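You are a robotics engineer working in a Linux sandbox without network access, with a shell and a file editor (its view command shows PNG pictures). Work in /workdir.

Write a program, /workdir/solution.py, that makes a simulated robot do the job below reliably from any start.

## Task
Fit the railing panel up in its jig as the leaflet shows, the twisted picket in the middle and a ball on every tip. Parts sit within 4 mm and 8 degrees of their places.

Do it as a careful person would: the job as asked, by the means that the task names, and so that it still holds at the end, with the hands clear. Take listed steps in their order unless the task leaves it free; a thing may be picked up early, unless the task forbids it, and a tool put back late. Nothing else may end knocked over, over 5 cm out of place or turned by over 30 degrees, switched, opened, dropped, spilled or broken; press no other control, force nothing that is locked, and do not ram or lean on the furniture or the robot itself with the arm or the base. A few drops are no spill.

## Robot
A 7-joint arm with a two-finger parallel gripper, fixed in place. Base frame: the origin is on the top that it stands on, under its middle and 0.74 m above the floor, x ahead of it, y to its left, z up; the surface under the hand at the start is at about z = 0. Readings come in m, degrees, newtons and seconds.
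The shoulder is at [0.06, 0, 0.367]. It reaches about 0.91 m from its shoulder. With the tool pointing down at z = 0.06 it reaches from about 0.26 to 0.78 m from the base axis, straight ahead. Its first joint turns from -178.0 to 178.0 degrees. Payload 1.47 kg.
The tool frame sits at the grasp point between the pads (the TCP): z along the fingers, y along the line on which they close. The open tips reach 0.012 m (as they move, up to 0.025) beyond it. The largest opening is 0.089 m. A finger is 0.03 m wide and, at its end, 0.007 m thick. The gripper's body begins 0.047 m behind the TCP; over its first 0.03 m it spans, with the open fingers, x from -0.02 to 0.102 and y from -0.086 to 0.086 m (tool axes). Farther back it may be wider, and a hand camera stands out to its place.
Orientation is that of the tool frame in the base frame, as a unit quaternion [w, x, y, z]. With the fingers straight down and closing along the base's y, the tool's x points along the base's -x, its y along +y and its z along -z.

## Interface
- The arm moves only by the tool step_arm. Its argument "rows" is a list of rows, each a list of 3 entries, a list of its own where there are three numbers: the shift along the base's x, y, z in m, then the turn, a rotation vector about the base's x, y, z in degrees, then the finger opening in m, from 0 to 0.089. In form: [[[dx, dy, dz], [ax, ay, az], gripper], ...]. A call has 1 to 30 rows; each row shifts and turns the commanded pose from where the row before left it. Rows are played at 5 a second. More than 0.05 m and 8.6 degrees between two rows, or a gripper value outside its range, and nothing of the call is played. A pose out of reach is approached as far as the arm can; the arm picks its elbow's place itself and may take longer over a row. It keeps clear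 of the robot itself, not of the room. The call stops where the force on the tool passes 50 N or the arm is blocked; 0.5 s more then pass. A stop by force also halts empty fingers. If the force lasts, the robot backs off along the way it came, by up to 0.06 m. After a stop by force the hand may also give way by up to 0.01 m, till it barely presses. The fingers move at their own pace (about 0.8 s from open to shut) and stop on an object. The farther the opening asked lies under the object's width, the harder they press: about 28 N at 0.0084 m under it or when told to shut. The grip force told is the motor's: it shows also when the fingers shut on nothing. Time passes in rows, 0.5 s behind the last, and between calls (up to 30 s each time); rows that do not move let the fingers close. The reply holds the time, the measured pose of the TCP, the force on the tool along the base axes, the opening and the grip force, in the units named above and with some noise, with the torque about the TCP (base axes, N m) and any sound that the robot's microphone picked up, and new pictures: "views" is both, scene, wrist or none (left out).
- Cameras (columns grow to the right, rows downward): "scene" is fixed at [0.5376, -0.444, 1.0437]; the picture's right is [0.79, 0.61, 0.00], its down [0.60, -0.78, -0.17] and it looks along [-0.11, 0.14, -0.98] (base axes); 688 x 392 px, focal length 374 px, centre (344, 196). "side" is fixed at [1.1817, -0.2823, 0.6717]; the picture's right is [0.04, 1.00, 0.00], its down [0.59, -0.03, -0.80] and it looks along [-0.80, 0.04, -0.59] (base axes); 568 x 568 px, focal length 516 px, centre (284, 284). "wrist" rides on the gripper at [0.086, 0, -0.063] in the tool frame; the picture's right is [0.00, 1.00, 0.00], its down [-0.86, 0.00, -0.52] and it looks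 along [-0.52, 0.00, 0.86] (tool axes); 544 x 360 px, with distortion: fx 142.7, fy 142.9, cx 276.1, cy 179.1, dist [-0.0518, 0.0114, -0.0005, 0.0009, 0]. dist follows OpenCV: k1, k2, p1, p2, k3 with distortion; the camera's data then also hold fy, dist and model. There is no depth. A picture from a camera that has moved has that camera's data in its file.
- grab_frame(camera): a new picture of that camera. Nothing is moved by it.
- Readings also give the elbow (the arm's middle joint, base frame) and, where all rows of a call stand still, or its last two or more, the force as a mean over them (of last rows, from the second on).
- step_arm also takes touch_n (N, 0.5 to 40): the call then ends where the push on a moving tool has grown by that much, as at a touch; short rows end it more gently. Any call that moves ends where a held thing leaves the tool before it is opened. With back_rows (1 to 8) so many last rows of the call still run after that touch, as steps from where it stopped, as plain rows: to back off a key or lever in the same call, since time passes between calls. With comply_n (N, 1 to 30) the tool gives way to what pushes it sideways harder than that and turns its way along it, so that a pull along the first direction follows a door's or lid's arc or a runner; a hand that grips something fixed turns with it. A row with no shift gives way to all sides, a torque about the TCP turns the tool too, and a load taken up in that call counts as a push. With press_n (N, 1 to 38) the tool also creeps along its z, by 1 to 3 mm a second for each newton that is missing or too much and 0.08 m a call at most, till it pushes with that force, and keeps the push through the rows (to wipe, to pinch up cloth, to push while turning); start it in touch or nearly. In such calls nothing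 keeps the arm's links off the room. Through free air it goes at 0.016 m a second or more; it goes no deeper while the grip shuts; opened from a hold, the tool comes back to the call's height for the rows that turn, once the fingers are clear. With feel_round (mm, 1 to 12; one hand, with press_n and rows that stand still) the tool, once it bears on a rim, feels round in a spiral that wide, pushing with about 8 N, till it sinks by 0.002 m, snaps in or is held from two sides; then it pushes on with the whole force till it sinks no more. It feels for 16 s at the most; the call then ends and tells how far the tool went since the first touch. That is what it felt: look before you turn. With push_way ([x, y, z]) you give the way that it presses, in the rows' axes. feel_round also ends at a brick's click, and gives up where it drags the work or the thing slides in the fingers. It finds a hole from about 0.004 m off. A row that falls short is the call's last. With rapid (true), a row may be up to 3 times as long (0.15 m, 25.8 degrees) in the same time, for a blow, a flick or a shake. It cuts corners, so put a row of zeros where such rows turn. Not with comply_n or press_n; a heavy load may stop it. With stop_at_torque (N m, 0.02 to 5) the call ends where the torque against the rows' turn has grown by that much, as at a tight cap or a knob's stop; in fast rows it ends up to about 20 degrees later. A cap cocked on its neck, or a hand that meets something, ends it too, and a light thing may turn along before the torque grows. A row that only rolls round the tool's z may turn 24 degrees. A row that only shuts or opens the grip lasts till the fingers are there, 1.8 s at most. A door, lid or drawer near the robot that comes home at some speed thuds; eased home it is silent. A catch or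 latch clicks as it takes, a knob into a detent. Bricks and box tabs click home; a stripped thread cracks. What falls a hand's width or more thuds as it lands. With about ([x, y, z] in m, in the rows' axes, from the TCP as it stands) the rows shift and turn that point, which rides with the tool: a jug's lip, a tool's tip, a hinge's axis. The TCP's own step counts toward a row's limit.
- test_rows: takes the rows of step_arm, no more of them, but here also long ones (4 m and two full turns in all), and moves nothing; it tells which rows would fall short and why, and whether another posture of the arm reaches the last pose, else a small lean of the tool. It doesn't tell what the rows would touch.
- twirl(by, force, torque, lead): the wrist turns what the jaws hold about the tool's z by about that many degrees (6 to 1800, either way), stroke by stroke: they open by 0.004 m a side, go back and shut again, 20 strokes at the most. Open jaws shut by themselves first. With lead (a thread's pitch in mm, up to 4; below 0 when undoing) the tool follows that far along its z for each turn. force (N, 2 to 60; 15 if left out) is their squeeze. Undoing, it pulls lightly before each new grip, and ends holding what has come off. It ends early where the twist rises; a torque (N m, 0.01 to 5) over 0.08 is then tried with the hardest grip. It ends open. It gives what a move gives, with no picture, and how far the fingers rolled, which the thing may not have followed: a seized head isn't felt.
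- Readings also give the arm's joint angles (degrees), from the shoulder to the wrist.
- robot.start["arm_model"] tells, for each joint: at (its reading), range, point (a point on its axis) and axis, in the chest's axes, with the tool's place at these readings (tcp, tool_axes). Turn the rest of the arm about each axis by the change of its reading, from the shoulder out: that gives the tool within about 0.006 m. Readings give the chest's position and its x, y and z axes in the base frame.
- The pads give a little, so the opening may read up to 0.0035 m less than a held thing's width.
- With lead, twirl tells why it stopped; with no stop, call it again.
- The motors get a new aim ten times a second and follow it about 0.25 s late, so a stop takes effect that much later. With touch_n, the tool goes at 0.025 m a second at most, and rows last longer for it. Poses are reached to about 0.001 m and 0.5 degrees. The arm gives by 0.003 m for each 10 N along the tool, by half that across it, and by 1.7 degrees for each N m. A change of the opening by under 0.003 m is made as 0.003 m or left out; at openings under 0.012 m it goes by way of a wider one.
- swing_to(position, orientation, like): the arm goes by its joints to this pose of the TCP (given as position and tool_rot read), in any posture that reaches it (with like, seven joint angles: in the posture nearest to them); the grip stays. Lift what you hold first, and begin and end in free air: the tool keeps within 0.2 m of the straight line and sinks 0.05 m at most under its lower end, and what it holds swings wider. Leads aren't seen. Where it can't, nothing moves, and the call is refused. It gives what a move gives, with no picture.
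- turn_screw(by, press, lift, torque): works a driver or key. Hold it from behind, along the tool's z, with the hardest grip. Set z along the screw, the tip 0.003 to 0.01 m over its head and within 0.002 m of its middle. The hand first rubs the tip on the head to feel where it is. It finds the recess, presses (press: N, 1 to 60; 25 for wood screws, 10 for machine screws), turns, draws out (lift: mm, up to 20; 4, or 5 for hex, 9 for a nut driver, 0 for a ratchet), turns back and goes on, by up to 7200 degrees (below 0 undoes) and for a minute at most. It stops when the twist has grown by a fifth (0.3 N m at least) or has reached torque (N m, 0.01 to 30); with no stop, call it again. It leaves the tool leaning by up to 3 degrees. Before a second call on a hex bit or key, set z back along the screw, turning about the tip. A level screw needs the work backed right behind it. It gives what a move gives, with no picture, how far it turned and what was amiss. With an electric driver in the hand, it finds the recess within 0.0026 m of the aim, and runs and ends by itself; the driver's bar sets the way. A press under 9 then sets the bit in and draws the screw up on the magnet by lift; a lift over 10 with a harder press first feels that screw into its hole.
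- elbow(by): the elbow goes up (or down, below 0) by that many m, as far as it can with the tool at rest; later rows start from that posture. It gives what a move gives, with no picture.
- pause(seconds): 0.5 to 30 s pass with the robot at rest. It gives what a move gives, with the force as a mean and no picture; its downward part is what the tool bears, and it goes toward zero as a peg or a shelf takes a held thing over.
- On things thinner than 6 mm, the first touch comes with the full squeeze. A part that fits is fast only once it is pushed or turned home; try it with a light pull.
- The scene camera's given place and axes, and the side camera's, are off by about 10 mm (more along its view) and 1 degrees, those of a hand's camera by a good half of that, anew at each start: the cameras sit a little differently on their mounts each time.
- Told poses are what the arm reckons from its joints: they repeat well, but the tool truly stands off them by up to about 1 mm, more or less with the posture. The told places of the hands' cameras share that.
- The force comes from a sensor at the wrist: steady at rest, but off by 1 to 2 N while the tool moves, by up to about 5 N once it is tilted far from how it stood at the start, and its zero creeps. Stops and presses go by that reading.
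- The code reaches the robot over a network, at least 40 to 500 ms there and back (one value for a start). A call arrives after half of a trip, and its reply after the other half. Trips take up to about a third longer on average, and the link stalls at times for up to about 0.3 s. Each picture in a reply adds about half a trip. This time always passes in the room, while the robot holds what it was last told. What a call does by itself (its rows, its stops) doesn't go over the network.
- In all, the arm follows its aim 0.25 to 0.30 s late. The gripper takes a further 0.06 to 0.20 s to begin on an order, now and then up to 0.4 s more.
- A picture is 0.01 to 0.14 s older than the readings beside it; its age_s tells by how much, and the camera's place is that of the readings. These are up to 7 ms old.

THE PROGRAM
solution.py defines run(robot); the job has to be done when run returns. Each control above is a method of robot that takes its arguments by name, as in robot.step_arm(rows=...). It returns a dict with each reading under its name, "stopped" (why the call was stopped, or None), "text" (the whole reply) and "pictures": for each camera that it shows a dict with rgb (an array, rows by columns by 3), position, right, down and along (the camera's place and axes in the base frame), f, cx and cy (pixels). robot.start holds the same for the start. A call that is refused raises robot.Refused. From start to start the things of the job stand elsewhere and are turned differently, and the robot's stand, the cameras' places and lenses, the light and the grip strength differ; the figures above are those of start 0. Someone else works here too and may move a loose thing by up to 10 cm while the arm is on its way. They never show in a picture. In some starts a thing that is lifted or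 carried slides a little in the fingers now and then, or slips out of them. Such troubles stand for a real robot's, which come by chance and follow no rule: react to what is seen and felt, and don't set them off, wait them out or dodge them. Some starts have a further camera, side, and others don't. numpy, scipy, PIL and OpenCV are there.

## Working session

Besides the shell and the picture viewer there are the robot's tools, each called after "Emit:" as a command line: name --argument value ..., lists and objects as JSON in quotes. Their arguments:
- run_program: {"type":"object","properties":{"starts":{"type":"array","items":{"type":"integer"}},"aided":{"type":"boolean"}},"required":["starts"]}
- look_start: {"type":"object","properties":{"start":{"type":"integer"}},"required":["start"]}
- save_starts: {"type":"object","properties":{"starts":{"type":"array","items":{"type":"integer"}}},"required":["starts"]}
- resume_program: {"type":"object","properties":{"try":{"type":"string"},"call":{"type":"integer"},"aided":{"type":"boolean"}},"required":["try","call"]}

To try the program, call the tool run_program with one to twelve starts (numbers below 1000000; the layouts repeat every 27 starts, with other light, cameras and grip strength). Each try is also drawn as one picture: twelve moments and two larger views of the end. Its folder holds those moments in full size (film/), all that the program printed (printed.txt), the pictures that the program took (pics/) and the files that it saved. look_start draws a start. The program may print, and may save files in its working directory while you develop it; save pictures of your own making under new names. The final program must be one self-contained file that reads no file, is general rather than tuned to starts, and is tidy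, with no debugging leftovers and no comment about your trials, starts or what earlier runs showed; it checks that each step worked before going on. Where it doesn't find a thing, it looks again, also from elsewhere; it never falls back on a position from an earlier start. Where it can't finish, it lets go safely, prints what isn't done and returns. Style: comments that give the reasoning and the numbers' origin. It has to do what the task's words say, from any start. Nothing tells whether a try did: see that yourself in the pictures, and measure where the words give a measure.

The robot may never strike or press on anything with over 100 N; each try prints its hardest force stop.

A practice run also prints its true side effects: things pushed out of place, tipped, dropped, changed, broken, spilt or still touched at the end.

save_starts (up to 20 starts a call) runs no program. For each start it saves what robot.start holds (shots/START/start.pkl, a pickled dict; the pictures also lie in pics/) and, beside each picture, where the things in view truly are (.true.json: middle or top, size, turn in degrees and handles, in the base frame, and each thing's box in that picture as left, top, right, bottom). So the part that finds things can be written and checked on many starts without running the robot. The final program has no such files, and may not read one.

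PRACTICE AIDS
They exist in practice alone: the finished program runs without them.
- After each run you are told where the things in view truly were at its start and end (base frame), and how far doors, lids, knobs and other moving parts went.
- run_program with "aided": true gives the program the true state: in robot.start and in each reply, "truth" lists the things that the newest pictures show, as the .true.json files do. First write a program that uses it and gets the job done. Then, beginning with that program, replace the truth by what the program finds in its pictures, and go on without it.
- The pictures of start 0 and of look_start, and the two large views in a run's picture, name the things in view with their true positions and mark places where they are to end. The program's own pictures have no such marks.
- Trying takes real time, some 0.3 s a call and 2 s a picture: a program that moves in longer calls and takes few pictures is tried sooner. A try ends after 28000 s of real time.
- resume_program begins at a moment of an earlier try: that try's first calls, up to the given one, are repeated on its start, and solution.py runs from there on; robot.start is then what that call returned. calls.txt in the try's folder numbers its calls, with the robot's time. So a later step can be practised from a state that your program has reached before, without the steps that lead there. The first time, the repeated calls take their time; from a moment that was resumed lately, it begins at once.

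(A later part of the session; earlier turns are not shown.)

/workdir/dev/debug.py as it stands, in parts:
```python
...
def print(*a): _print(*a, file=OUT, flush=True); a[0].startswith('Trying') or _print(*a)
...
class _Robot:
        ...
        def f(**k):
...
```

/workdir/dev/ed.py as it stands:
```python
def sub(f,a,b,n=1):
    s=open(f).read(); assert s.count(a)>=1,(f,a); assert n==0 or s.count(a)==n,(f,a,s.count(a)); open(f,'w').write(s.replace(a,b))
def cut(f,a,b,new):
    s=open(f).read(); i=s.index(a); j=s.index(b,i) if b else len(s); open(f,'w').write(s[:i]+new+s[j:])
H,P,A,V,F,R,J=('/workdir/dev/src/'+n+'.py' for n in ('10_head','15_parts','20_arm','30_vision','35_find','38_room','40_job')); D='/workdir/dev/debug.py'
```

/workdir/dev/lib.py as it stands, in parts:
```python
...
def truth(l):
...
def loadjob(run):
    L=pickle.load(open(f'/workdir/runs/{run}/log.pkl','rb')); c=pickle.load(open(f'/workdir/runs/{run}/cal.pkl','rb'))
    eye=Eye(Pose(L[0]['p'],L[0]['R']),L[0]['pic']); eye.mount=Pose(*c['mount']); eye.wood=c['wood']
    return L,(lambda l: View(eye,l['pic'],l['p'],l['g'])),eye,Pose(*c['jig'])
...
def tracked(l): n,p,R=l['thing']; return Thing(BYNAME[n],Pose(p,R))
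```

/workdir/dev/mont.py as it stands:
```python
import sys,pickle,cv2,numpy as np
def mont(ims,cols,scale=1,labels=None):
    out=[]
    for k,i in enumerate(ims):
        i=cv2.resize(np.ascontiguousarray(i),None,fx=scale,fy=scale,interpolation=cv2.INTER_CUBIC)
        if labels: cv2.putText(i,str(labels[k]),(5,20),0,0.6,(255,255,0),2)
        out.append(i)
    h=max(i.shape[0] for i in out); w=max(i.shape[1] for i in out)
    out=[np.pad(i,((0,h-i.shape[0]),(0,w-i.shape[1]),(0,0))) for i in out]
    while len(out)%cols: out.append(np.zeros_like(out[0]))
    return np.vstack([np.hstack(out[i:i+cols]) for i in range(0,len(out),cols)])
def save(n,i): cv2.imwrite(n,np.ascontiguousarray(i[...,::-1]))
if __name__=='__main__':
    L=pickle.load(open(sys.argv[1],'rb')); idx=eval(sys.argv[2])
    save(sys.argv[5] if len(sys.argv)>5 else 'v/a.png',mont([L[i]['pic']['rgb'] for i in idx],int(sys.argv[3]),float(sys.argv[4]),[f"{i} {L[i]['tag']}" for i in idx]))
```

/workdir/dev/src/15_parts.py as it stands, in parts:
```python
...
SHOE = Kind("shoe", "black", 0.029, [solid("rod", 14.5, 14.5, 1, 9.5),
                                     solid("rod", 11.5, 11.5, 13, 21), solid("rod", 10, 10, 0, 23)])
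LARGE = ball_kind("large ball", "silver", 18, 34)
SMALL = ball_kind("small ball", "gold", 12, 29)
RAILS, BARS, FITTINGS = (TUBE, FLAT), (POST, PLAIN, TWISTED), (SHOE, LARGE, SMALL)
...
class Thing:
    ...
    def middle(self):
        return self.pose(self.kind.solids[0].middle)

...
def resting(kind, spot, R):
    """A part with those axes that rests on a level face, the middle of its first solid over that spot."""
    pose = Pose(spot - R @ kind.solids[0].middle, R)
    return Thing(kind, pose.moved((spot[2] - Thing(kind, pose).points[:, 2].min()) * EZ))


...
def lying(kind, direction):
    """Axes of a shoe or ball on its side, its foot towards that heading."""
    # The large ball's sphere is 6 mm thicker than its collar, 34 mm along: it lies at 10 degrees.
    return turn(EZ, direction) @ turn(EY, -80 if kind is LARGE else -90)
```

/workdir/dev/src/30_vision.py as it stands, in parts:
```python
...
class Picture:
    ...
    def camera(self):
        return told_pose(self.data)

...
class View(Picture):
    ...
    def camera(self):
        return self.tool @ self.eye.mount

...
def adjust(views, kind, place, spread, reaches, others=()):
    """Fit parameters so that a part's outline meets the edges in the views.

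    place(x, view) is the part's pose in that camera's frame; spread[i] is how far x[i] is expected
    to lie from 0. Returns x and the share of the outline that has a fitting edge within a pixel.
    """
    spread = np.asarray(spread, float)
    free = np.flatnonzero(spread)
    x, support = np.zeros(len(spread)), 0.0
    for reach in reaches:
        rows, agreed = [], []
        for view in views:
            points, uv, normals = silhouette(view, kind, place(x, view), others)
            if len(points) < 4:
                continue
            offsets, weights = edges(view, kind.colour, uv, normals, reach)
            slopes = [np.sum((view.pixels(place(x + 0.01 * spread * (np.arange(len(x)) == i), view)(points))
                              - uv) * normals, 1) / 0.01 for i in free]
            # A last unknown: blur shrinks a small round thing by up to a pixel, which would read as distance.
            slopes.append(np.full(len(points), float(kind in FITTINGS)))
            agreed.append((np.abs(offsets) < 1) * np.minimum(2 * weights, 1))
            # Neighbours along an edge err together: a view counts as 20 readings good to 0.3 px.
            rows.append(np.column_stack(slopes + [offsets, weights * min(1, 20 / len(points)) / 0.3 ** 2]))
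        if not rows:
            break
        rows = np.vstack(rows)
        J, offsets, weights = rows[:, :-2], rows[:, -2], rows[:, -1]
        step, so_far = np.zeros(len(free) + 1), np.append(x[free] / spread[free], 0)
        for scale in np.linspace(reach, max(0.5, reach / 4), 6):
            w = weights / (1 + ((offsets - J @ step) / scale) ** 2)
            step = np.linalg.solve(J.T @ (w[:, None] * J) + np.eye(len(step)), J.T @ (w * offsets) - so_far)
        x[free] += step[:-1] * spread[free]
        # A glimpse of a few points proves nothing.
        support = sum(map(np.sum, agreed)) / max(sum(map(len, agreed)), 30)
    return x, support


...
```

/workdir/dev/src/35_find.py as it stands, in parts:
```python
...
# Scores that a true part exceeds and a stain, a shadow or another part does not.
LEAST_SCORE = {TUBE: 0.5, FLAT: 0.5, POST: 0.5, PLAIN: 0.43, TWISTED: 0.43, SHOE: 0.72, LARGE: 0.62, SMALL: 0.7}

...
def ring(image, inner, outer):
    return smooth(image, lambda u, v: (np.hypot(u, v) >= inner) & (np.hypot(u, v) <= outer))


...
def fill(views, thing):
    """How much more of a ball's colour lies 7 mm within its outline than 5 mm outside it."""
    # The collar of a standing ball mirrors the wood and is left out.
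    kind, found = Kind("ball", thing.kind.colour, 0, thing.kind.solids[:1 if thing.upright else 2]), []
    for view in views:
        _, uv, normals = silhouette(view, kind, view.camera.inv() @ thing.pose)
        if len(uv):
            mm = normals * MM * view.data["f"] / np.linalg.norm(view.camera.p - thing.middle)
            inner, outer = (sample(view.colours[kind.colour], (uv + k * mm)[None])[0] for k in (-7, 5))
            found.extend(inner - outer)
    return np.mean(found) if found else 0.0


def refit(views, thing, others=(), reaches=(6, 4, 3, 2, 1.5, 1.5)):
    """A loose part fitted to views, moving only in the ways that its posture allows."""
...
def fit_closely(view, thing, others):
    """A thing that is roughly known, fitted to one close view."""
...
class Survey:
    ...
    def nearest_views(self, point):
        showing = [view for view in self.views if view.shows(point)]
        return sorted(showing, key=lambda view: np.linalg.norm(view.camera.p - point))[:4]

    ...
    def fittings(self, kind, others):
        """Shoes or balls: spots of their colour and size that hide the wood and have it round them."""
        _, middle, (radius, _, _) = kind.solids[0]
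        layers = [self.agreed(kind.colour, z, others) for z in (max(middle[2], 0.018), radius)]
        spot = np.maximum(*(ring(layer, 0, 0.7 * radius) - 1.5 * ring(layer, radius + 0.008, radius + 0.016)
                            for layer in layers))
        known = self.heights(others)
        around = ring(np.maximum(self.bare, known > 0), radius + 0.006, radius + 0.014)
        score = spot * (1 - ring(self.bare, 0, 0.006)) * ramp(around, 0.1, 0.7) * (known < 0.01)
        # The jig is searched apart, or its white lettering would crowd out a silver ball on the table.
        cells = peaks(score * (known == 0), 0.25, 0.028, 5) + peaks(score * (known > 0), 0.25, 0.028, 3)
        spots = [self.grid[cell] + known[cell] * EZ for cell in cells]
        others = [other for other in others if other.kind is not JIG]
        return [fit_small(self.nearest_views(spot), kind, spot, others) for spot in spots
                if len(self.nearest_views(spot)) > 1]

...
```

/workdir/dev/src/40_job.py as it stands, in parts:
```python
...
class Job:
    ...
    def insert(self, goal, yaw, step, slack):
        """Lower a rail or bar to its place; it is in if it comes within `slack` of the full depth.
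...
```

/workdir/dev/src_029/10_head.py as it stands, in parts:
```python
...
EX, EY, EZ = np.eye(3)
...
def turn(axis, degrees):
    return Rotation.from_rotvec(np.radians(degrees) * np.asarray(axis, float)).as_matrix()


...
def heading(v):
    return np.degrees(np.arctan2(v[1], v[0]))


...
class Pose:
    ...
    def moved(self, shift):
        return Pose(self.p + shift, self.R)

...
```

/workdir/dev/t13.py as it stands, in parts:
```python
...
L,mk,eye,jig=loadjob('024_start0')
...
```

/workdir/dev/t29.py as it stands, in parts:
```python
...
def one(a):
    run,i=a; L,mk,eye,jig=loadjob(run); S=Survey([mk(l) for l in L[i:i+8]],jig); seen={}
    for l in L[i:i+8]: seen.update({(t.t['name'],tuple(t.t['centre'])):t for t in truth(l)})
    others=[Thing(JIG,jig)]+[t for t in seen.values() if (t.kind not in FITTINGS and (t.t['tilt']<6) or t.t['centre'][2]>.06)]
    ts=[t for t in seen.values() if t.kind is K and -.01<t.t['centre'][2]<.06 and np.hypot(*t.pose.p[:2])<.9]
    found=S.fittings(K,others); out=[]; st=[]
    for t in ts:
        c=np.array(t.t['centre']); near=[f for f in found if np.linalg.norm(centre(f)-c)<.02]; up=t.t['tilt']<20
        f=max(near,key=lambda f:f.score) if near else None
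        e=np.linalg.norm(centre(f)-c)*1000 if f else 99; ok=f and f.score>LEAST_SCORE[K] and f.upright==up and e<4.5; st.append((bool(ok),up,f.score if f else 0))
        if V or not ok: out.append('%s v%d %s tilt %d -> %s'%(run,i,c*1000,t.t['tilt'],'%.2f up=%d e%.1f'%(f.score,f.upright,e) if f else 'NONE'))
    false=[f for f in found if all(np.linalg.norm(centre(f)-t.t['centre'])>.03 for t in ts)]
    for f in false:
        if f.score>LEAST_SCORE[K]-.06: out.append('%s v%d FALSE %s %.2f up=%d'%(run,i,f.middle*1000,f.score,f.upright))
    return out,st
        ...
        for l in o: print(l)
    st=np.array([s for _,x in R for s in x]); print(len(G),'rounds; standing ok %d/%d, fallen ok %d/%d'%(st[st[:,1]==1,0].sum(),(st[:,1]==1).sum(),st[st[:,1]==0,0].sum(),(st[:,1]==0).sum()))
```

View /workdir/dev/o.png

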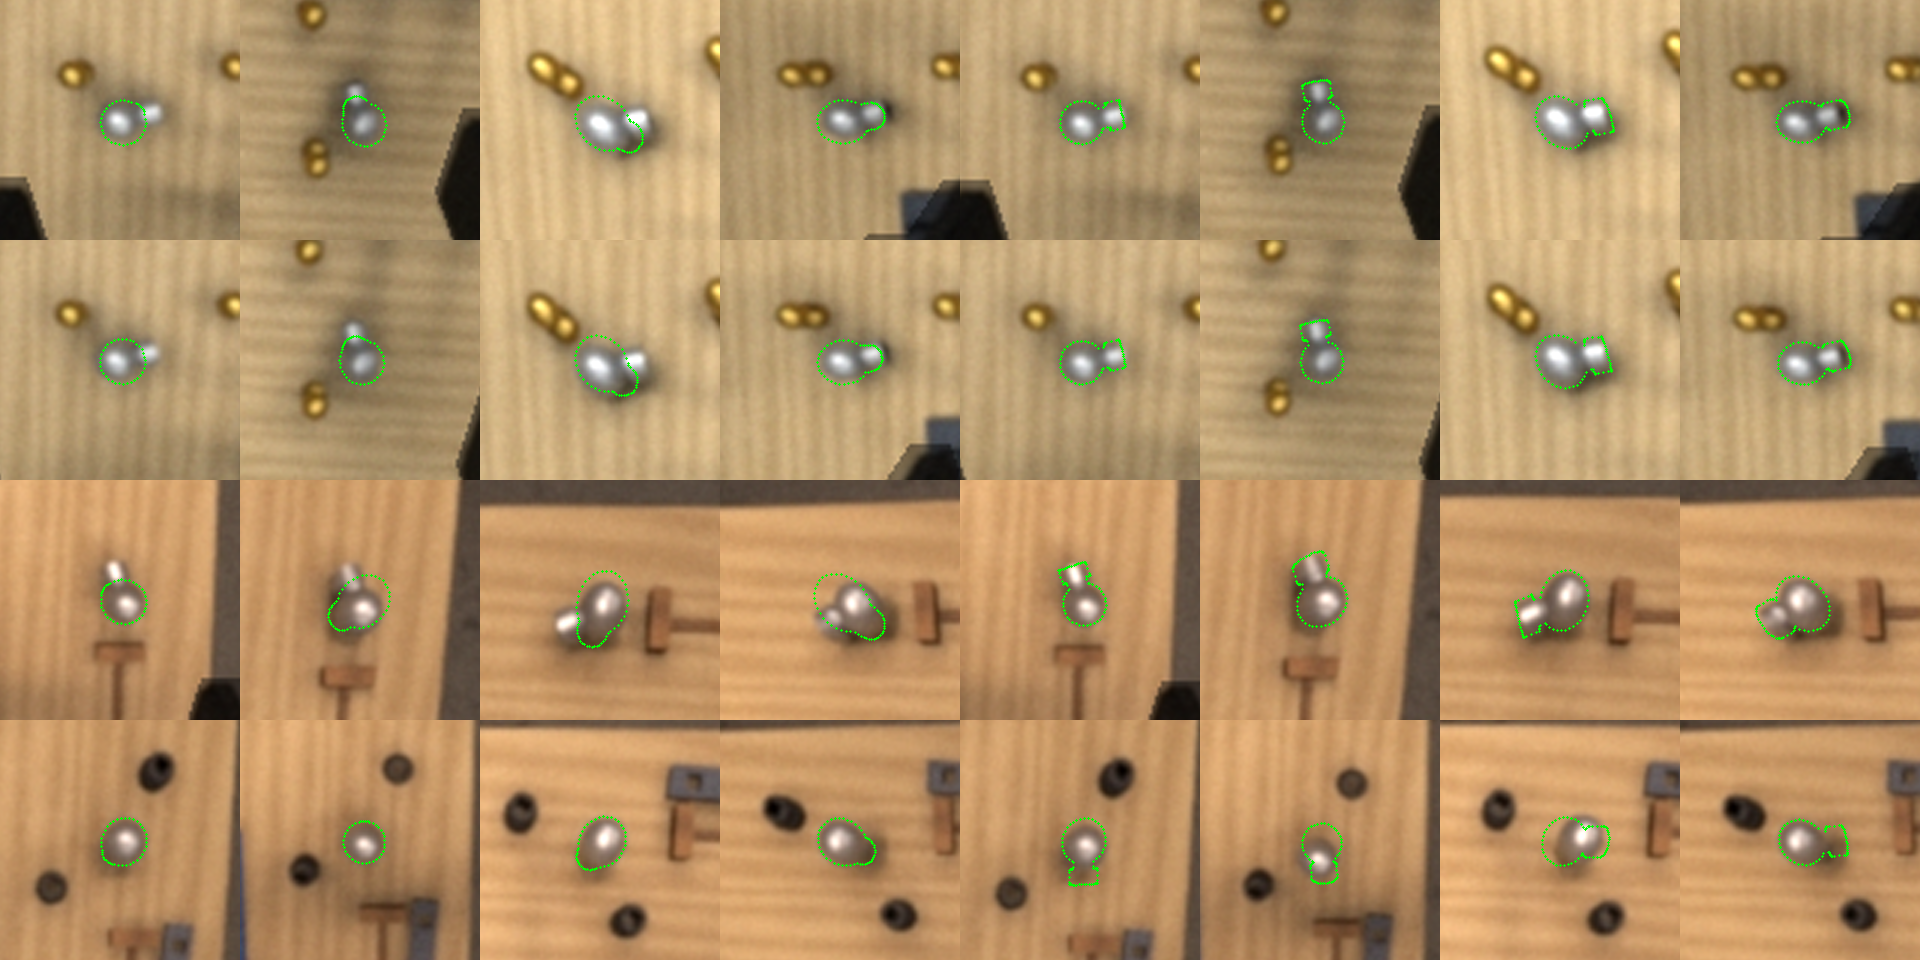

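```bash
cd /workdir && cat > dev/e4.py <<'E'
import sys; sys.path.insert(0,'/workdir/dev')
from ed import *
sub(F,"    return np.mean(found) if found else 0.0\n","    # A true fit reaches 0.95 standing, but only 0.8 with the collar.\n    return np.mean(found or [0]) / (0.95 if thing.upright else 0.8)\n")
sub(F,"score = spot * (1 - ring(self.bare, 0, 0.006)) *","score = spot * (1 - 0.5 * ring(self.bare, 0, 0.006)) *")
sub('/workdir/dev/t29.py',"'%.2f up=%d e%.1f'%(f.score,f.upright,e)","'%.2f up=%d e%.1f other %.2f'%(f.score,f.upright,e,max(refit(S.nearest_views(c),resting(K,(f.middle+d)*[1,1,0],R),others,(4,3,2,1.5,1.5)).score for d in .006*np.array([EX,-EX,EY,-EY]) for R in ([lying(K,a) for a in range(0,360,45)] if up else [np.eye(3)])) if V else 0)")
E
python3 dev/e4.py; export OMP_NUM_THREADS=1; python3 dev/t29.py large v | awk '!/tilt 0 -> 0.[89].*other 0.[0-5]/' | cut -c1-90;  python3 dev/t29.py small; python3 dev/t29.py shoe
```

```text
028_start0 v114 FALSE [ 418.4 -303.1   17.3] 0.56 up=0
028_start0 v165 [ 582. -436.   17.] tilt 79 -> 0.81 up=0 e2.1 other 0.49
028_start0 v175 [ 585. -443.   17.] tilt 79 -> 0.82 up=0 e1.4 other 0.52
028_start0 v188 [ 539. -363.   17.] tilt 80 -> 0.88 up=0 e2.6 other 0.62
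028_start0 v196 [ 539. -363.   17.] tilt 80 -> 0.90 up=0 e1.0 other 0.60
028_start3 v45 FALSE [ 504.1 -209.5   17.5] 0.58 up=0
028_start3 v77 FALSE [ 595.9 -303.4   17.9] 0.60 up=0
028_start3 v120 FALSE [ 597.  -303.3   18.2] 0.60 up=0
028_start3 v168 FALSE [ 596.7 -303.4   18. ] 0.56 up=0
029_start0 v33 FALSE [  37.  -337.5   18.4] 0.68 up=0
029_start10 v6 FALSE [629.  -70.   16.9] 0.57 up=0
029_start10 v55 [ 511. -165.   17.] tilt 80 -> 0.92 up=0 e1.8 other 0.64
029_start10 v55 FALSE [ 399.5 -300.7   17.3] 0.58 up=0
029_start10 v83 [ 483. -169.   17.] tilt 80 -> 0.92 up=0 e2.6 other 0.66
029_start10 v94 [ 483. -167.   17.] tilt 80 -> 0.93 up=0 e2.6 other 0.65
029_start10 v94 FALSE [629.8 -60.   17. ] 0.57 up=0
029_start23 v76 [ 569. -121.   17.] tilt 79 -> 0.96 up=0 e1.3 other 0.55
029_start23 v89 [ 569. -121.   17.] tilt 79 -> 0.99 up=0 e1.7 other 0.67
029_start23 v97 [ 569. -121.   17.] tilt 79 -> 1.01 up=0 e2.0 other 0.62
029_start23 v120 [ 597. -104.   17.] tilt 79 -> 0.96 up=0 e1.9 other 0.63
029_start23 v131 [ 592. -112.   17.] tilt 79 -> 0.81 up=0 e1.5 other 0.70
029_start23 v147 [ 592. -112.   17.] tilt 79 -> 0.83 up=0 e1.4 other 0.71
32 rounds; standing ok 41/41, fallen ok 13/13
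028_start3 v6 FALSE [ 194.4 -165.3   12. ] 0.67 up=0
029_start23 v120 [623. -74.  20.] tilt 0 -> 0.68 up=1 e2.8 other 0.00
029_start3 v6 FALSE [ 193.9 -164.6   12.7] 0.69 up=0
029_start3 v149 [ 815. -169.   12.] tilt 90 -> 0.90 up=0 e5.4 other 0.00
25 rounds; standing ok 70/71, fallen ok 1/2
028_start0 v114 [ 365. -265.   40.] tilt 0 -> NONE
028_start0 v114 [ 494. -265.   40.] tilt 0 -> NONE
028_start0 v125 [ 365. -265.   40.] tilt 0 -> NONE
028_start0 v125 [ 494. -265.   40.] tilt 0 -> NONE
028_start0 v143 [ 365. -264.   40.] tilt 0 -> NONE
028_start0 v143 [ 495. -265.   40.] tilt 0 -> NONE
028_start0 v175 [ 365. -264.   40.] tilt 0 -> NONE
028_start0 v175 [ 495. -265.   40.] tilt 0 -> NONE
028_start0 v196 [ 365. -264.   40.] tilt 0 -> NONE
028_start0 v196 [ 495. -265.   40.] tilt 0 -> NONE
029_start10 v83 [ 364. -265.   40.] tilt 0 -> NONE
029_start10 v83 [ 495. -264.   40.] tilt 0 -> NONE
029_start23 v76 [ 365. -264.   40.] tilt 0 -> NONE
029_start23 v76 [ 495. -264.   40.] tilt 0 -> NONE
029_start23 v97 [ 365. -264.   40.] tilt 0 -> NONE
029_start23 v97 [ 495. -264.   40.] tilt 0 -> NONE
029_start23 v120 [ 365. -264.   40.] tilt 0 -> NONE
029_start23 v120 [ 495. -264.   40.] tilt 0 -> NONE
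029_start23 v147 [ 365. -264.   40.] tilt 0 -> NONE
029_start23 v147 [ 495. -264.   40.] tilt 0 -> NONE
029_start3 v69 [ 495. -264.   40.] tilt 0 -> NONE
029_start3 v69 [ 365. -265.   40.] tilt 0 -> NONE
029_start3 v79 [ 495. -264.   40.] tilt 0 -> NONE
029_start3 v79 [ 365. -265.   40.] tilt 0 -> NONE
029_start3 v100 [ 495. -264.   40.] tilt 0 -> NONE
029_start3 v100 [ 365. -265.   40.] tilt 0 -> NONE
029_start3 v126 [ 495. -264.   40.] tilt 0 -> NONE
029_start3 v126 [ 365. -265.   40.] tilt 0 -> NONE
029_start3 v149 [ 495. -264.   40.] tilt 0 -> NONE
029_start3 v149 [ 365. -265.   40.] tilt 0 -> NONE
29 rounds; standing ok 28/58, fallen ok 0/0
```

```bash
cd /workdir && cat > dev/e5.py <<'E'
import sys; sys.path.insert(0,'/workdir/dev')
from ed import *
sub(V,"    x, support = np.zeros(len(spread)), 0.0\n","    x, swell, support = np.zeros(len(spread)), 0.0, 0.0\n")
sub(V,"agreed.append((np.abs(offsets) < 1)","agreed.append((np.abs(offsets - swell) < 1)")
sub(V,"        x[free] += step[:-1] * spread[free]\n","        x[free] += step[:-1] * spread[free]\n        swell = step[-1]\n")
sub(F,"SHOE: 0.72, LARGE: 0.62,","SHOE: 0.72, LARGE: 0.7,")
sub('/workdir/dev/t29.py',"-.01<t.t['centre'][2]<.06","-.01<t.t['centre'][2]<.039")
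sub('/workdir/dev/t29.py',"print(len(G),","print('lowest',np.sort(st[:,2])[:6]*100); print(len(G),")
sub('/workdir/dev/t29.py',"LEAST_SCORE[K]-.06","LEAST_SCORE[K]-.1")
E
python3 dev/e5.py; export OMP_NUM_THREADS=1; python3 dev/t29.py small; python3 dev/t29.py shoe; python3 dev/t29.py large
```

```text
028_start0 v6 FALSE [ 194.5 -163.8   11.6] 0.64 up=0
028_start3 v6 FALSE [ 194.4 -165.3   12. ] 0.69 up=0
028_start3 v168 FALSE [ 195.  -165.3   12.3] 0.60 up=0
029_start0 v6 FALSE [ 195.  -164.8   12.6] 0.62 up=0
029_start3 v6 FALSE [ 193.9 -164.6   12.7] 0.67 up=0
029_start3 v149 [ 815. -169.   12.] tilt 90 -> 0.93 up=0 e5.4 other 0.00
lowest [81.2 89.1 92.8 92.9 93.2 95.1]
25 rounds; standing ok 71/71, fallen ok 1/2
lowest [ 93.9  94.7  99.2  99.9  99.9 100. ]
29 rounds; standing ok 28/28, fallen ok 0/0
028_start3 v77 FALSE [ 595.9 -303.4   17.9] 0.63 up=0
028_start3 v120 FALSE [ 596.6 -303.6   18.1] 0.63 up=0
028_start3 v168 FALSE [ 597.1 -303.4   18. ] 0.62 up=0
029_start0 v33 FALSE [  36.7 -338.    18.4] 0.73 up=0
029_start10 v55 FALSE [ 399.5 -300.7   17.3] 0.61 up=0
lowest [83.  85.7 86.  86.4 86.5 87. ]
32 rounds; standing ok 41/41, fallen ok 13/13
```

```bash
cd /workdir && sed -i 's/SHOE: 0.72, LARGE: 0.7, SMALL: 0.7}/SHOE: 0.75, LARGE: 0.72, SMALL: 0.75}/' dev/src/35_find.py && cat > dev/t32.py <<'E'
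from lib import *
import os
def centre(t): return t.pose([0,0,{SHOE:.0115,LARGE:.026,SMALL:.0205}.get(t.kind,0)])
E_={}
for run in sorted(os.listdir('/workdir/runs')):
    if run<(sys.argv[1] if len(sys.argv)>1 else '027') or not os.path.exists(f'/workdir/runs/{run}/cal.pkl'): continue
    L,mk,eye,jig=loadjob(run)
    for i,l in enumerate(L):
        if 'thing' not in l or not l['truth']: continue
        th=tracked(l)
        if th.kind not in FITTINGS: continue
        ts=[t for t in truth(l) if t.kind is th.kind]
        if not ts: continue
        t=min(ts,key=lambda t:np.linalg.norm(t.t['centre']-centre(th))); v=mk(l); own=fit_closely(v,th,[])
        alts=[]
        for R in ([lying(th.kind,a) for a in range(0,360,45)] if th.upright else [np.eye(3)]):
            g=resting(th.kind,own.middle*[1,1,0],R); ray=own.middle-v.camera.p; g.pose=g.pose.moved(ray*[1,1,0]*(g.middle[2]-own.middle[2])/ray[2]); alts.append(refit([v],g,[],(4,3,2,1.5,1.5)).score)
        right=(t.t['tilt']<20)==th.upright; e=(centre(own)-t.t['centre'])*1000
        if right: E_.setdefault((th.kind.name,th.upright,l['tag']),[]).append([*(turn(EZ,90-heading(v.tool.R[:,1]))@e),own.score*100])
        if not right or max(alts)>own.score or own.score<.45: print(run,i,l['tag'],th.kind.name,'up' if th.upright else 'lying','RIGHT' if right else 'WRONG','own %.2f alt %.2f'%(own.score,max(alts)),e)
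for k in sorted(E_): print(k,len(E_[k]),np.mean(E_[k],0),np.std(E_[k],0))
E
python3 dev/t32.py
```

```text
028_start0 33 fetch large ball up RIGHT own 0.37 alt 0.34 [-2.1  1.2 -0.8]
028_start0 44 fetch large ball up RIGHT own 0.32 alt 0.36 [-1.5  0.  -0.4]
028_start0 55 fetch large ball up RIGHT own 0.39 alt 0.60 [-1.5  2.1 -1.2]
028_start0 113 fetch large ball up RIGHT own 0.40 alt 0.35 [-1.4  1.1 -0.4]
028_start0 124 fetch large ball up RIGHT own 0.40 alt 0.52 [-1.9  0.2 -0.4]
028_start0 135 fetch large ball up RIGHT own 0.62 alt 0.67 [-1.3  2.5 -0.7]
028_start0 142 fetch large ball up RIGHT own 0.40 alt 0.32 [-1.2  0.6 -0.5]
028_start0 153 fetch large ball up RIGHT own 0.33 alt 0.47 [-1.4 -0.3 -0.4]
028_start0 164 fetch large ball up RIGHT own 0.59 alt 0.62 [-1.2  2.  -1. ]
028_start0 185 fetch large ball lying RIGHT own 0.42 alt 0.54 [-2.7  0.3 -0.6]
029_start0 21 fetch large ball up RIGHT own 0.39 alt 0.47 [-2.1  1.3  0.2]
029_start10 19 approach large ball lying WRONG own 0.34 alt 1.03 [  2.9 -10.1 -10.2]
029_start10 20 approach large ball lying WRONG own 0.37 alt 1.01 [ -0.2  -7.1 -10.2]
029_start10 21 fetch large ball lying WRONG own 0.22 alt 0.78 [  1.2  -6.9 -10.2]
029_start10 22 approach large ball lying WRONG own 0.65 alt 1.00 [-14.9  -7.4 -10.2]
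029_start10 23 approach large ball lying WRONG own 0.55 alt 0.99 [-12.5  -6.4 -10.1]
029_start10 24 fetch large ball lying WRONG own 0.23 alt 1.03 [-10.   -6.  -10.1]
029_start10 54 approach shoe up RIGHT own 0.06 alt 0.10 [ 50.8 -23.3  -1.9]
029_start10 110 fetch large ball up RIGHT own 0.32 alt 0.40 [-3.1  0.5 -1.2]
029_start23 19 approach large ball lying WRONG own 0.52 alt 1.02 [  1.1 -12.1  -9.2]
029_start23 20 approach large ball lying WRONG own 0.39 alt 1.04 [-0.2 -8.2 -9.2]
029_start23 21 fetch large ball lying WRONG own 0.22 alt 1.00 [ 1.3 -8.1 -9.3]
029_start23 22 approach large ball lying WRONG own 0.54 alt 0.93 [ 1.9 -2.5 -9.2]
029_start23 23 approach large ball lying WRONG own 0.58 alt 0.96 [  7.4 -12.9  -9.1]
029_start23 24 fetch large ball lying WRONG own 0.26 alt 0.86 [  8.  -12.7  -8.9]
029_start23 28 approach small ball lying RIGHT own 0.75 alt 0.82 [-0.6 -0.1  0.3]
029_start23 74 approach large ball up WRONG own 0.79 alt 1.02 [ 6.  -8.9  9.3]
029_start23 75 approach large ball up WRONG own 0.32 alt 1.01 [-2.5 -3.9  9.3]
029_start23 86 fetch large ball up RIGHT own 0.49 alt 0.65 [-2.9  1.1 -0.1]
029_start23 114 approach large ball lying RIGHT own 0.60 alt 0.72 [-2.2  1.  -0.1]
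029_start23 115 fetch large ball lying RIGHT own 0.44 alt 0.46 [-2.5  0.5 -0. ]
029_start23 119 approach large ball up WRONG own 0.06 alt 0.25 [-25.4 -19.7   9.3]
029_start23 130 fetch large ball lying RIGHT own 0.45 alt 0.55 [-3.8 -0.2 -0.1]
029_start3 115 fetch large ball up RIGHT own 0.54 alt 0.62 [-2.7  0.6  0.7]
029_start3 120 fetch large ball up RIGHT own 0.50 alt 0.64 [-2.1  0.3  0.2]
('large ball', np.False_, 'approach') 22 [ 0.9 -0.3 -0.8 99.8] [ 2.1  1.4  0.6 19.7]
('large ball', np.False_, 'fetch') 8 [ 2.3 -0.9 -1.  64.4] [ 1.4  1.6  0.7 20.3]
('large ball', np.True_, 'advance') 1 [ 2.5  0.3 -0.7 85.2] [0. 0. 0. 0.]
('large ball', np.True_, 'approach') 34 [ 1.5  0.5 -0.3 89.5] [0.6 0.5 0.5 6.4]
('large ball', np.True_, 'fetch') 17 [ 2.3  0.2 -0.4 48.8] [ 0.6  0.3  0.6 16. ]
('large ball', np.True_, 'look') 2 [ 1.6  0.7 -0.4 96.8] [0.1 0.1 0.2 0.6]
('shoe', np.True_, 'approach') 28 [-1.2 -0.2 -1.3 96.6] [10.4  1.7  0.9 17.4]
('shoe', np.True_, 'fetch') 13 [ 2.1  0.3 -1.9 84.8] [0.7 0.3 0.9 5.3]
('small ball', np.False_, 'approach') 6 [-1.2 -0.1  0.5 80.6] [ 2.1  0.9  0.7 13.6]
('small ball', np.False_, 'fetch') 3 [-0.4  0.1 -0.1 75.2] [ 2.2  0.9  1.  14.9]
('small ball', np.True_, 'approach') 14 [ 0.8  0.1  0.2 98.7] [0.8 0.4 1.1 2. ]
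('small ball', np.True_, 'fetch') 7 [ 2.6  0.2 -0.8 89. ] [0.9 0.4 1.2 2.3]
```

```bash
cd /workdir; wc -l dev/src/*.py; cat dev/src/10_head.py dev/src/15_parts.py
```

```text
   71 dev/src/10_head.py
  136 dev/src/15_parts.py
  164 dev/src/20_arm.py
  341 dev/src/30_vision.py
  275 dev/src/35_find.py
  228 dev/src/38_room.py
  516 dev/src/40_job.py
 1731 total
"""Fit up the railing panel in its jig, in the order of the leaflet."""

from collections import Counter, namedtuple
from functools import cached_property, lru_cache
from itertools import cycle, product

import cv2
import numpy as np
from scipy.ndimage import gaussian_filter1d
from scipy.optimize import least_squares
from scipy.spatial.transform import Rotation

MM = 0.001
EX, EY, EZ = np.eye(3)


def unit(v):
    return v / np.linalg.norm(v, axis=-1, keepdims=True)


def turn(axis, degrees):
    return Rotation.from_rotvec(np.radians(degrees) * np.asarray(axis, float)).as_matrix()


def rotvec(R):
    """The rotation vector of a matrix, in degrees."""
    return Rotation.from_matrix(R).as_rotvec(degrees=True)


def heading(v):
    return np.degrees(np.arctan2(v[1], v[0]))


def wrap(angle, period=360.0):
    return (angle + period / 2) % period - period / 2


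class Pose:
    """A rigid placement: a rotation R, then a shift p."""

    def __init__(self, p=(0, 0, 0), R=np.eye(3)):
        self.p, self.R = np.array(p, float), np.array(R, float)

    def __matmul__(self, other):
        return Pose(self.p + self.R @ other.p, self.R @ other.R)

    def __call__(self, points):
        return self.p + np.asarray(points, float) @ self.R.T

    def inv(self):
        return Pose(-self.p @ self.R, self.R.T)

    def moved(self, shift):
        return Pose(self.p + shift, self.R)

    def at(self, z):
        return Pose([self.p[0], self.p[1], z], self.R)


def hand(yaw, lean=0.0):
    """Tool axes for fingers that point down, with the camera facing the heading `yaw`.

    A positive lean swings the finger tips towards the camera's side, which raises the camera.
    """
    return turn(EZ, yaw) @ turn(EY, lean) @ np.diag([-1.0, 1.0, -1.0])


class Mishap(Exception):
    """A step did not work out; the caller looks again and decides how to go on."""


# --------------------------------------------------------------------------------------------
# The parts. Sizes in mm, measured in close pictures and by the grip.
# --------------------------------------------------------------------------------------------

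Solid = namedtuple("Solid", "shape middle half")  # shape: box, rod (along z), ball or hole


class Kind:
    """A sort of part: its colour, its width between the jaws and the solids that make it up."""

    def __init__(self, name, colour, width, solids):
        self.name, self.colour, self.width, self.solids = name, colour, width, solids


def solid(shape, half_x, half_y, bottom, top, x=0.0):
    return Solid(shape, np.array([x, 0, (bottom + top) / 2]) * MM,
                 np.array([half_x, half_y, (top - bottom) / 2]) * MM)


def rail_kind(name, width, height):
    holes = [solid("hole", 6, 6, height / 2 - 2, height / 2, x=65 * i) for i in range(-2, 3)]
    return Kind(name, "steel", width * MM,
                [solid("box", 150, width / 2, -height / 2, height / 2)] + holes)


def bar_kind(name, width, *waist):
    # Both ends taper from 12 to 7 mm square over their last 4 mm.
    return Kind(name, "iron", width * MM,
                [solid("box", 6, 6, -86, 86), solid("box", 3.5, 3.5, -90, 90), *waist])


def ball_kind(name, colour, radius, centre):
    return Kind(name, colour, 2 * radius * MM,
                [solid("ball", radius, radius, centre - radius, centre + radius),
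                 solid("rod", 12, 12, 0, 12), solid("rod", 8.5, 8.5, 12, 20)])


# Rails lie along their x and bars along their z, both about their middles.
# Shoes and balls have their origin in the middle of the face that they stand on.
JIG = Kind("jig", "blue", 0.08, [solid("box", 180, 40, 0, 8)])
TUBE = rail_kind("tube rail", 30, 20)
FLAT = rail_kind("flat rail", 25, 8)
POST = bar_kind("end post", 20, solid("box", 10, 10, -70, 70))
PLAIN = bar_kind("plain picket", 12)
TWISTED = bar_kind("twisted picket", 16, solid("rod", 7.5, 7.5, -58, 58))
SHOE = Kind("shoe", "black", 0.029, [solid("rod", 14.5, 14.5, 1, 9.5),
                                     solid("rod", 11.5, 11.5, 13, 21), solid("rod", 10, 10, 0, 23)])
LARGE = ball_kind("large ball", "silver", 18, 34)
SMALL = ball_kind("small ball", "gold", 12, 29)
RAILS, BARS, FITTINGS = (TUBE, FLAT), (POST, PLAIN, TWISTED), (SHOE, LARGE, SMALL)


def alike(kind):
    """The two sorts of picket are told apart for sure only once they are in the jaws."""
    return PLAIN if kind is TWISTED else kind


PITCH = 65 * MM  # from hole to hole
# Heights over the table in the finished panel.
JIG_TOP, TUBE_TOP, SHOULDER, FLAT_TOP, TIP = 0.008, 0.028, 0.168, 0.176, 0.188


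def surface(part):
    """Points that span a solid, at most about 15 mm apart."""
    if part.shape in ("box", "hole"):
        points = list(product(*(np.linspace(-1, 1, 2 + int(h / 0.008)) for h in part.half)))
    else:
        levels = np.linspace(-1, 1, 9 if part.shape == "ball" else 2)
        radii = np.sqrt(1 - levels ** 2) if part.shape == "ball" else np.ones(2)
        points = [turn(EZ, angle) @ [r, 0, z] for r, z in zip(radii, levels) for angle in range(0, 360, 30)]
    return part.middle + part.half * np.array(points)


SURFACES = {kind.name: [surface(part) for part in kind.solids] for kind in (JIG, *RAILS, *BARS, *FITTINGS)}


class Thing:
    """A part at a pose, with how well (0 to 1) the pictures bore that out."""

    def __init__(self, kind, pose, score=1.0):
        self.kind, self.pose, self.score = kind, pose, score

    @property
    def middle(self):
        return self.pose(self.kind.solids[0].middle)

    @property
    def points(self):
        return self.pose(np.vstack(SURFACES[self.kind.name]))

    @property
    def upright(self):
        """Within 15 degrees of the way it is fitted; the jaws square up that much."""
        return self.pose.R[2, 2] > 0.966

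    @property
    def on_end(self):
        return abs(self.axis[2]) > 0.8

    @property
    def axis(self):
        """The direction of its length."""
        return self.pose.R[:, 0 if self.kind in RAILS else 2]

    def line(self, count):
        """Points from end to end of a rail or bar."""
        return self.middle + np.linspace(-1, 1, count)[:, None] * max(self.kind.solids[0].half) * self.axis

    def distance(self, point):
        return np.linalg.norm(self.points - point, axis=1).min()

    def meets(self, point):
        """Whether the point lies within 4 mm of the box round its first solid."""
        _, middle, half = self.kind.solids[0]
        return np.all(np.abs(self.pose.inv()(point) - middle) < half + 0.004)


def resting(kind, spot, R):
    """A part with those axes that rests on a level face, the middle of its first solid over that spot."""
    pose = Pose(spot - R @ kind.solids[0].middle, R)
    return Thing(kind, pose.moved((spot[2] - Thing(kind, pose).points[:, 2].min()) * EZ))


def laid_along(kind, middle, axis, roll=0):
    """A rail or bar along that line, rolled from level by so many degrees, but not sunk into the table."""
    across = unit(np.cross(EZ, axis))
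    R = np.column_stack([axis, across, np.cross(axis, across)]) @ turn(EX, roll) @ turn(EY, 90 * (kind in BARS))
    return Thing(kind, Pose(middle - min(Thing(kind, Pose(middle, R)).points[:, 2].min(), 0) * EZ, R))


def lying(kind, direction):
    """Axes of a shoe or ball on its side, its foot towards that heading."""
    # The large ball's sphere is 6 mm thicker than its collar, 34 mm along: it lies at 10 degrees.
    return turn(EZ, direction) @ turn(EY, -80 if kind is LARGE else -90)
```

```bash
cd /workdir; cat dev/src/20_arm.py
```

```text
# --------------------------------------------------------------------------------------------
# Moving
# --------------------------------------------------------------------------------------------

def tip_reach(opening):
    """How far the finger tips lie beyond the TCP: 24.5 mm shut, 12 mm wide open."""
    return 0.0245 - 1.58 * opening ** 2


def between(start, goal, step, pace):
    """Poses from start to goal, both included, at most `step` m and `pace` degrees apart."""
    shift, spin = goal.p - start.p, rotvec(goal.R @ start.R.T)
    count = int(np.ceil(max(np.linalg.norm(shift) / step, np.linalg.norm(spin) / pace, 1e-6)))
    return [Pose(start.p + t * shift, turn(spin, t) @ start.R) for t in np.linspace(0, 1, count + 1)]


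class Arm:
    """Moves in absolute poses: short ways by rows, long ways by the joints.

    Over long rows the robot lets its elbow drift sideways, as far as the wall. So the posture at the
    end of every long move is worked out here, with the elbow up.
    """

    # How firmly each joint is kept at its first guess: the third turns the elbow, the fifth the forearm.
    STIFFNESS = np.array([0, 0, 2e-3, 0, 1e-4, 0, 0])

    def __init__(self, robot):
        self.robot = robot
        self.read(robot.start)
        self.aim = self.first_pose = self.pose
        self.opening = min(self.width, 0.089)
        model = robot.start["arm_model"]
        self.joints = list(zip(np.add(robot.start["chest position"], model["point"]),
                               unit(np.array(model["axis"])), model["at"]))
        self.least, self.most = np.array(model["range"]).T
        # The elbow is straight at 23 degrees; 34 leave 3 mm of reach. Bent farther than this, elbow and
        # wrist bring the hand close to the arm. Near the last joint's stop, rows swing the elbow out.
        self.least[3:], self.most[3:] = (34, -130, -65, -170), (168, 130, 150, 170)

    def read(self, reply):
        w, x, y, z = reply["tool_rot"]
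        self.reply = reply
        self.pose = Pose(reply["position"], Rotation.from_quat([x, y, z, w]).as_matrix())
        self.angles, self.width = np.array(reply["joint angles"]), reply["grip_width"]

    @property
    def holds(self):
        """The jaws have stopped well short of the opening asked."""
        return self.width > self.opening + 0.003

    def chain(self, postures):
        """For rows of joint angles: a point on each joint's axis, those axes, the TCP and the tool's axes."""
        p, R, points, axes = np.zeros((len(postures), 3)), np.eye(3), [], []
        for (point, axis, first), angles in zip(self.joints, postures.T):
            points.append(p + R @ point)
            R = R @ turn(axis, angles[:, None] - first)
            axes.append(R @ axis)
            p = points[-1] - R @ point
        return np.stack(points, 1), np.stack(axes, 1), p + R @ self.first_pose.p, R @ self.first_pose.R

    def postures(self, poses, like=None):
        """Joint angles for each pose, near `like` or else with the elbow up. Out of reach, the elbow is straight."""
        tcp, tool = np.array([pose.p for pose in poses]), np.array([pose.R for pose in poses])
        if like is None:  # Face the wrist, 0.27 m behind the TCP, and bend as for work on the table.
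            azimuth = heading((tcp - 0.27 * tool[:, :, 2]).T)
            like = np.tile([0.0, 20, 0, 110, 0, 45, 0], (len(poses), 1))
            like[:, 0], like[:, 6] = azimuth, wrap(azimuth - heading(tool[:, :, 1].T) - 90)
        angles = np.broadcast_to(like, (len(poses), 7)).copy()
        for _ in range(25):  # Damped Newton steps, in which 0.3 m count as much as a radian.
            points, axes, p, R = self.chain(angles)
            slopes = np.dstack([np.cross(axes, p[:, None] - points) / 0.3, axes])
            miss = np.hstack([np.degrees(tcp - p) / 0.3, rotvec(tool @ R.transpose(0, 2, 1))])
            step = np.linalg.solve(slopes @ slopes.transpose(0, 2, 1) + np.diag(self.STIFFNESS + 1e-3),
                                   slopes @ miss[..., None] - (self.STIFFNESS * (angles - like))[..., None])[..., 0]
            angles += step / np.maximum(np.abs(step).max(1, keepdims=True) / 20, 1)
            angles[:, 3] = np.maximum(angles[:, 3], 25)
            if np.abs(step).max() < 0.3:
                break
        angles[np.abs(miss).max(1) > 1, 3] = 23
        angles[:, 6] = wrap(angles[:, 6])
        return angles

    def leeway(self, postures):
        """How many degrees each posture is from the nearest end of a joint's range."""
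        return np.minimum(postures - self.least, self.most - postures).min(1)

    def drawn_in(self, pose, like):
        """The pose, moved towards the base as far as it takes to be well within reach."""
        poses = [pose.moved(-k * unit(pose.p * [1, 1, 0])) for k in np.arange(0, 0.2, 0.004)]
        return poses[np.argmax(self.postures(poses, like)[:, 3] > self.least[3] + 7)]

    def go(self, *goals, step=0.035, pace=8.0, rest=0, views="none", **options):
        """Pass through the poses, then stand for `rest` rows. Returns why it stopped, or None."""
        rows = []
        for goal in goals:
            poses, self.aim = between(self.aim, goal, step, pace), goal
            rows += [[(b.p - a.p).tolist(), rotvec(b.R @ a.R.T).tolist(), self.opening]
                     for a, b in zip(poses, poses[1:])]
        rows += [[[0, 0, 0], [0, 0, 0], self.opening]] * rest
        while rows:
            batch, rows = rows[:30], rows[30:]
            self.read(self.robot.step_arm(rows=batch, views="none" if rows else views, **options))
            stopped = self.reply["stopped"] or next((key for key in self.reply if "out of reach" in key), None)
            if stopped:
                self.aim = self.pose
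                return stopped
        return None

    def travel(self, *goals, **options):
        """A move through free air: any stop is a mishap."""
        stopped = self.go(*goals, **options)
        if stopped:
            raise Mishap(stopped)

    def rise(self, z, **options):
        """Go up to that height, and in towards the base if the reach calls for it."""
        self.travel(self.drawn_in(self.aim.at(max(z, self.aim.p[2])), self.angles), **options)

    def swing(self, goal, posture=None, stride=45):
        """Go by the joints, all in step; in strides, so that the robot has no other way to choose."""
        posture = self.postures([goal])[0] if posture is None else posture
        way = np.linspace(self.angles, posture, 2 + int(np.abs(posture - self.angles)[:6].max() / stride))[1:]
        for pose, like in zip([*map(Pose, *self.chain(way)[2:])][:-1] + [goal], way):
            x, y, z, w = Rotation.from_matrix(pose.R).as_quat()
            try:
                self.read(self.robot.swing_to(position=pose.p.tolist(), orientation=[w, x, y, z], like=like.tolist()))
            except self.robot.Refused as refusal:
                raise Mishap(refusal) from None
            self.aim = self.pose if self.reply["stopped"] else pose
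            if self.reply["stopped"]:
                raise Mishap(self.reply["stopped"])

    def follow(self, poses):
        """Go by the joints through poses that lie close together."""
        for pose in poses:
            self.swing(pose, self.postures([pose], self.angles)[0])

    def settle(self, goal):
        """Reach a pose closely: the joints stick by up to 1 mm, so aim off by what is missing."""
        self.travel(goal, rest=2)
        for _ in range(3):
            miss, skew = (goal.p - self.pose.p) * [1, 1, 0], goal.R @ self.pose.R.T
            if np.linalg.norm(miss) < 0.5 * MM and np.linalg.norm(rotvec(skew)) < 0.4:
                break
            self.travel(Pose(self.aim.p + miss, skew @ self.aim.R), rest=2)

    def feel(self, shift, force, step=2 * MM, **options):
        """Shift the tool until it meets that force. Returns True if it did."""
        return bool(self.go(self.aim.moved(shift), step=step, touch_n=force, **options))

    def twist(self, point, degrees):
        """Turn about the vertical through a point of the tool, pushing down with 3 N. Returns True if it jams."""
        rows = [[[0, 0, 0], [0, 0, 2 * int(np.sign(degrees))], self.opening]] * int(abs(degrees) / 2)
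        jam = {"stop_at_torque": 0.06} if degrees > 0 else {}
        self.read(self.robot.step_arm(rows=rows, about=(self.pose.R @ point * [1, 1, 0]).tolist(),
                                      press_n=3, push_way=[0, 0, -1], **jam))
        self.aim = self.pose
        return bool(self.reply["stopped"])

    def jaws(self, opening, **options):
        self.opening = float(np.clip(opening, 0, 0.089))
        self.go(rest=4, **options)
```

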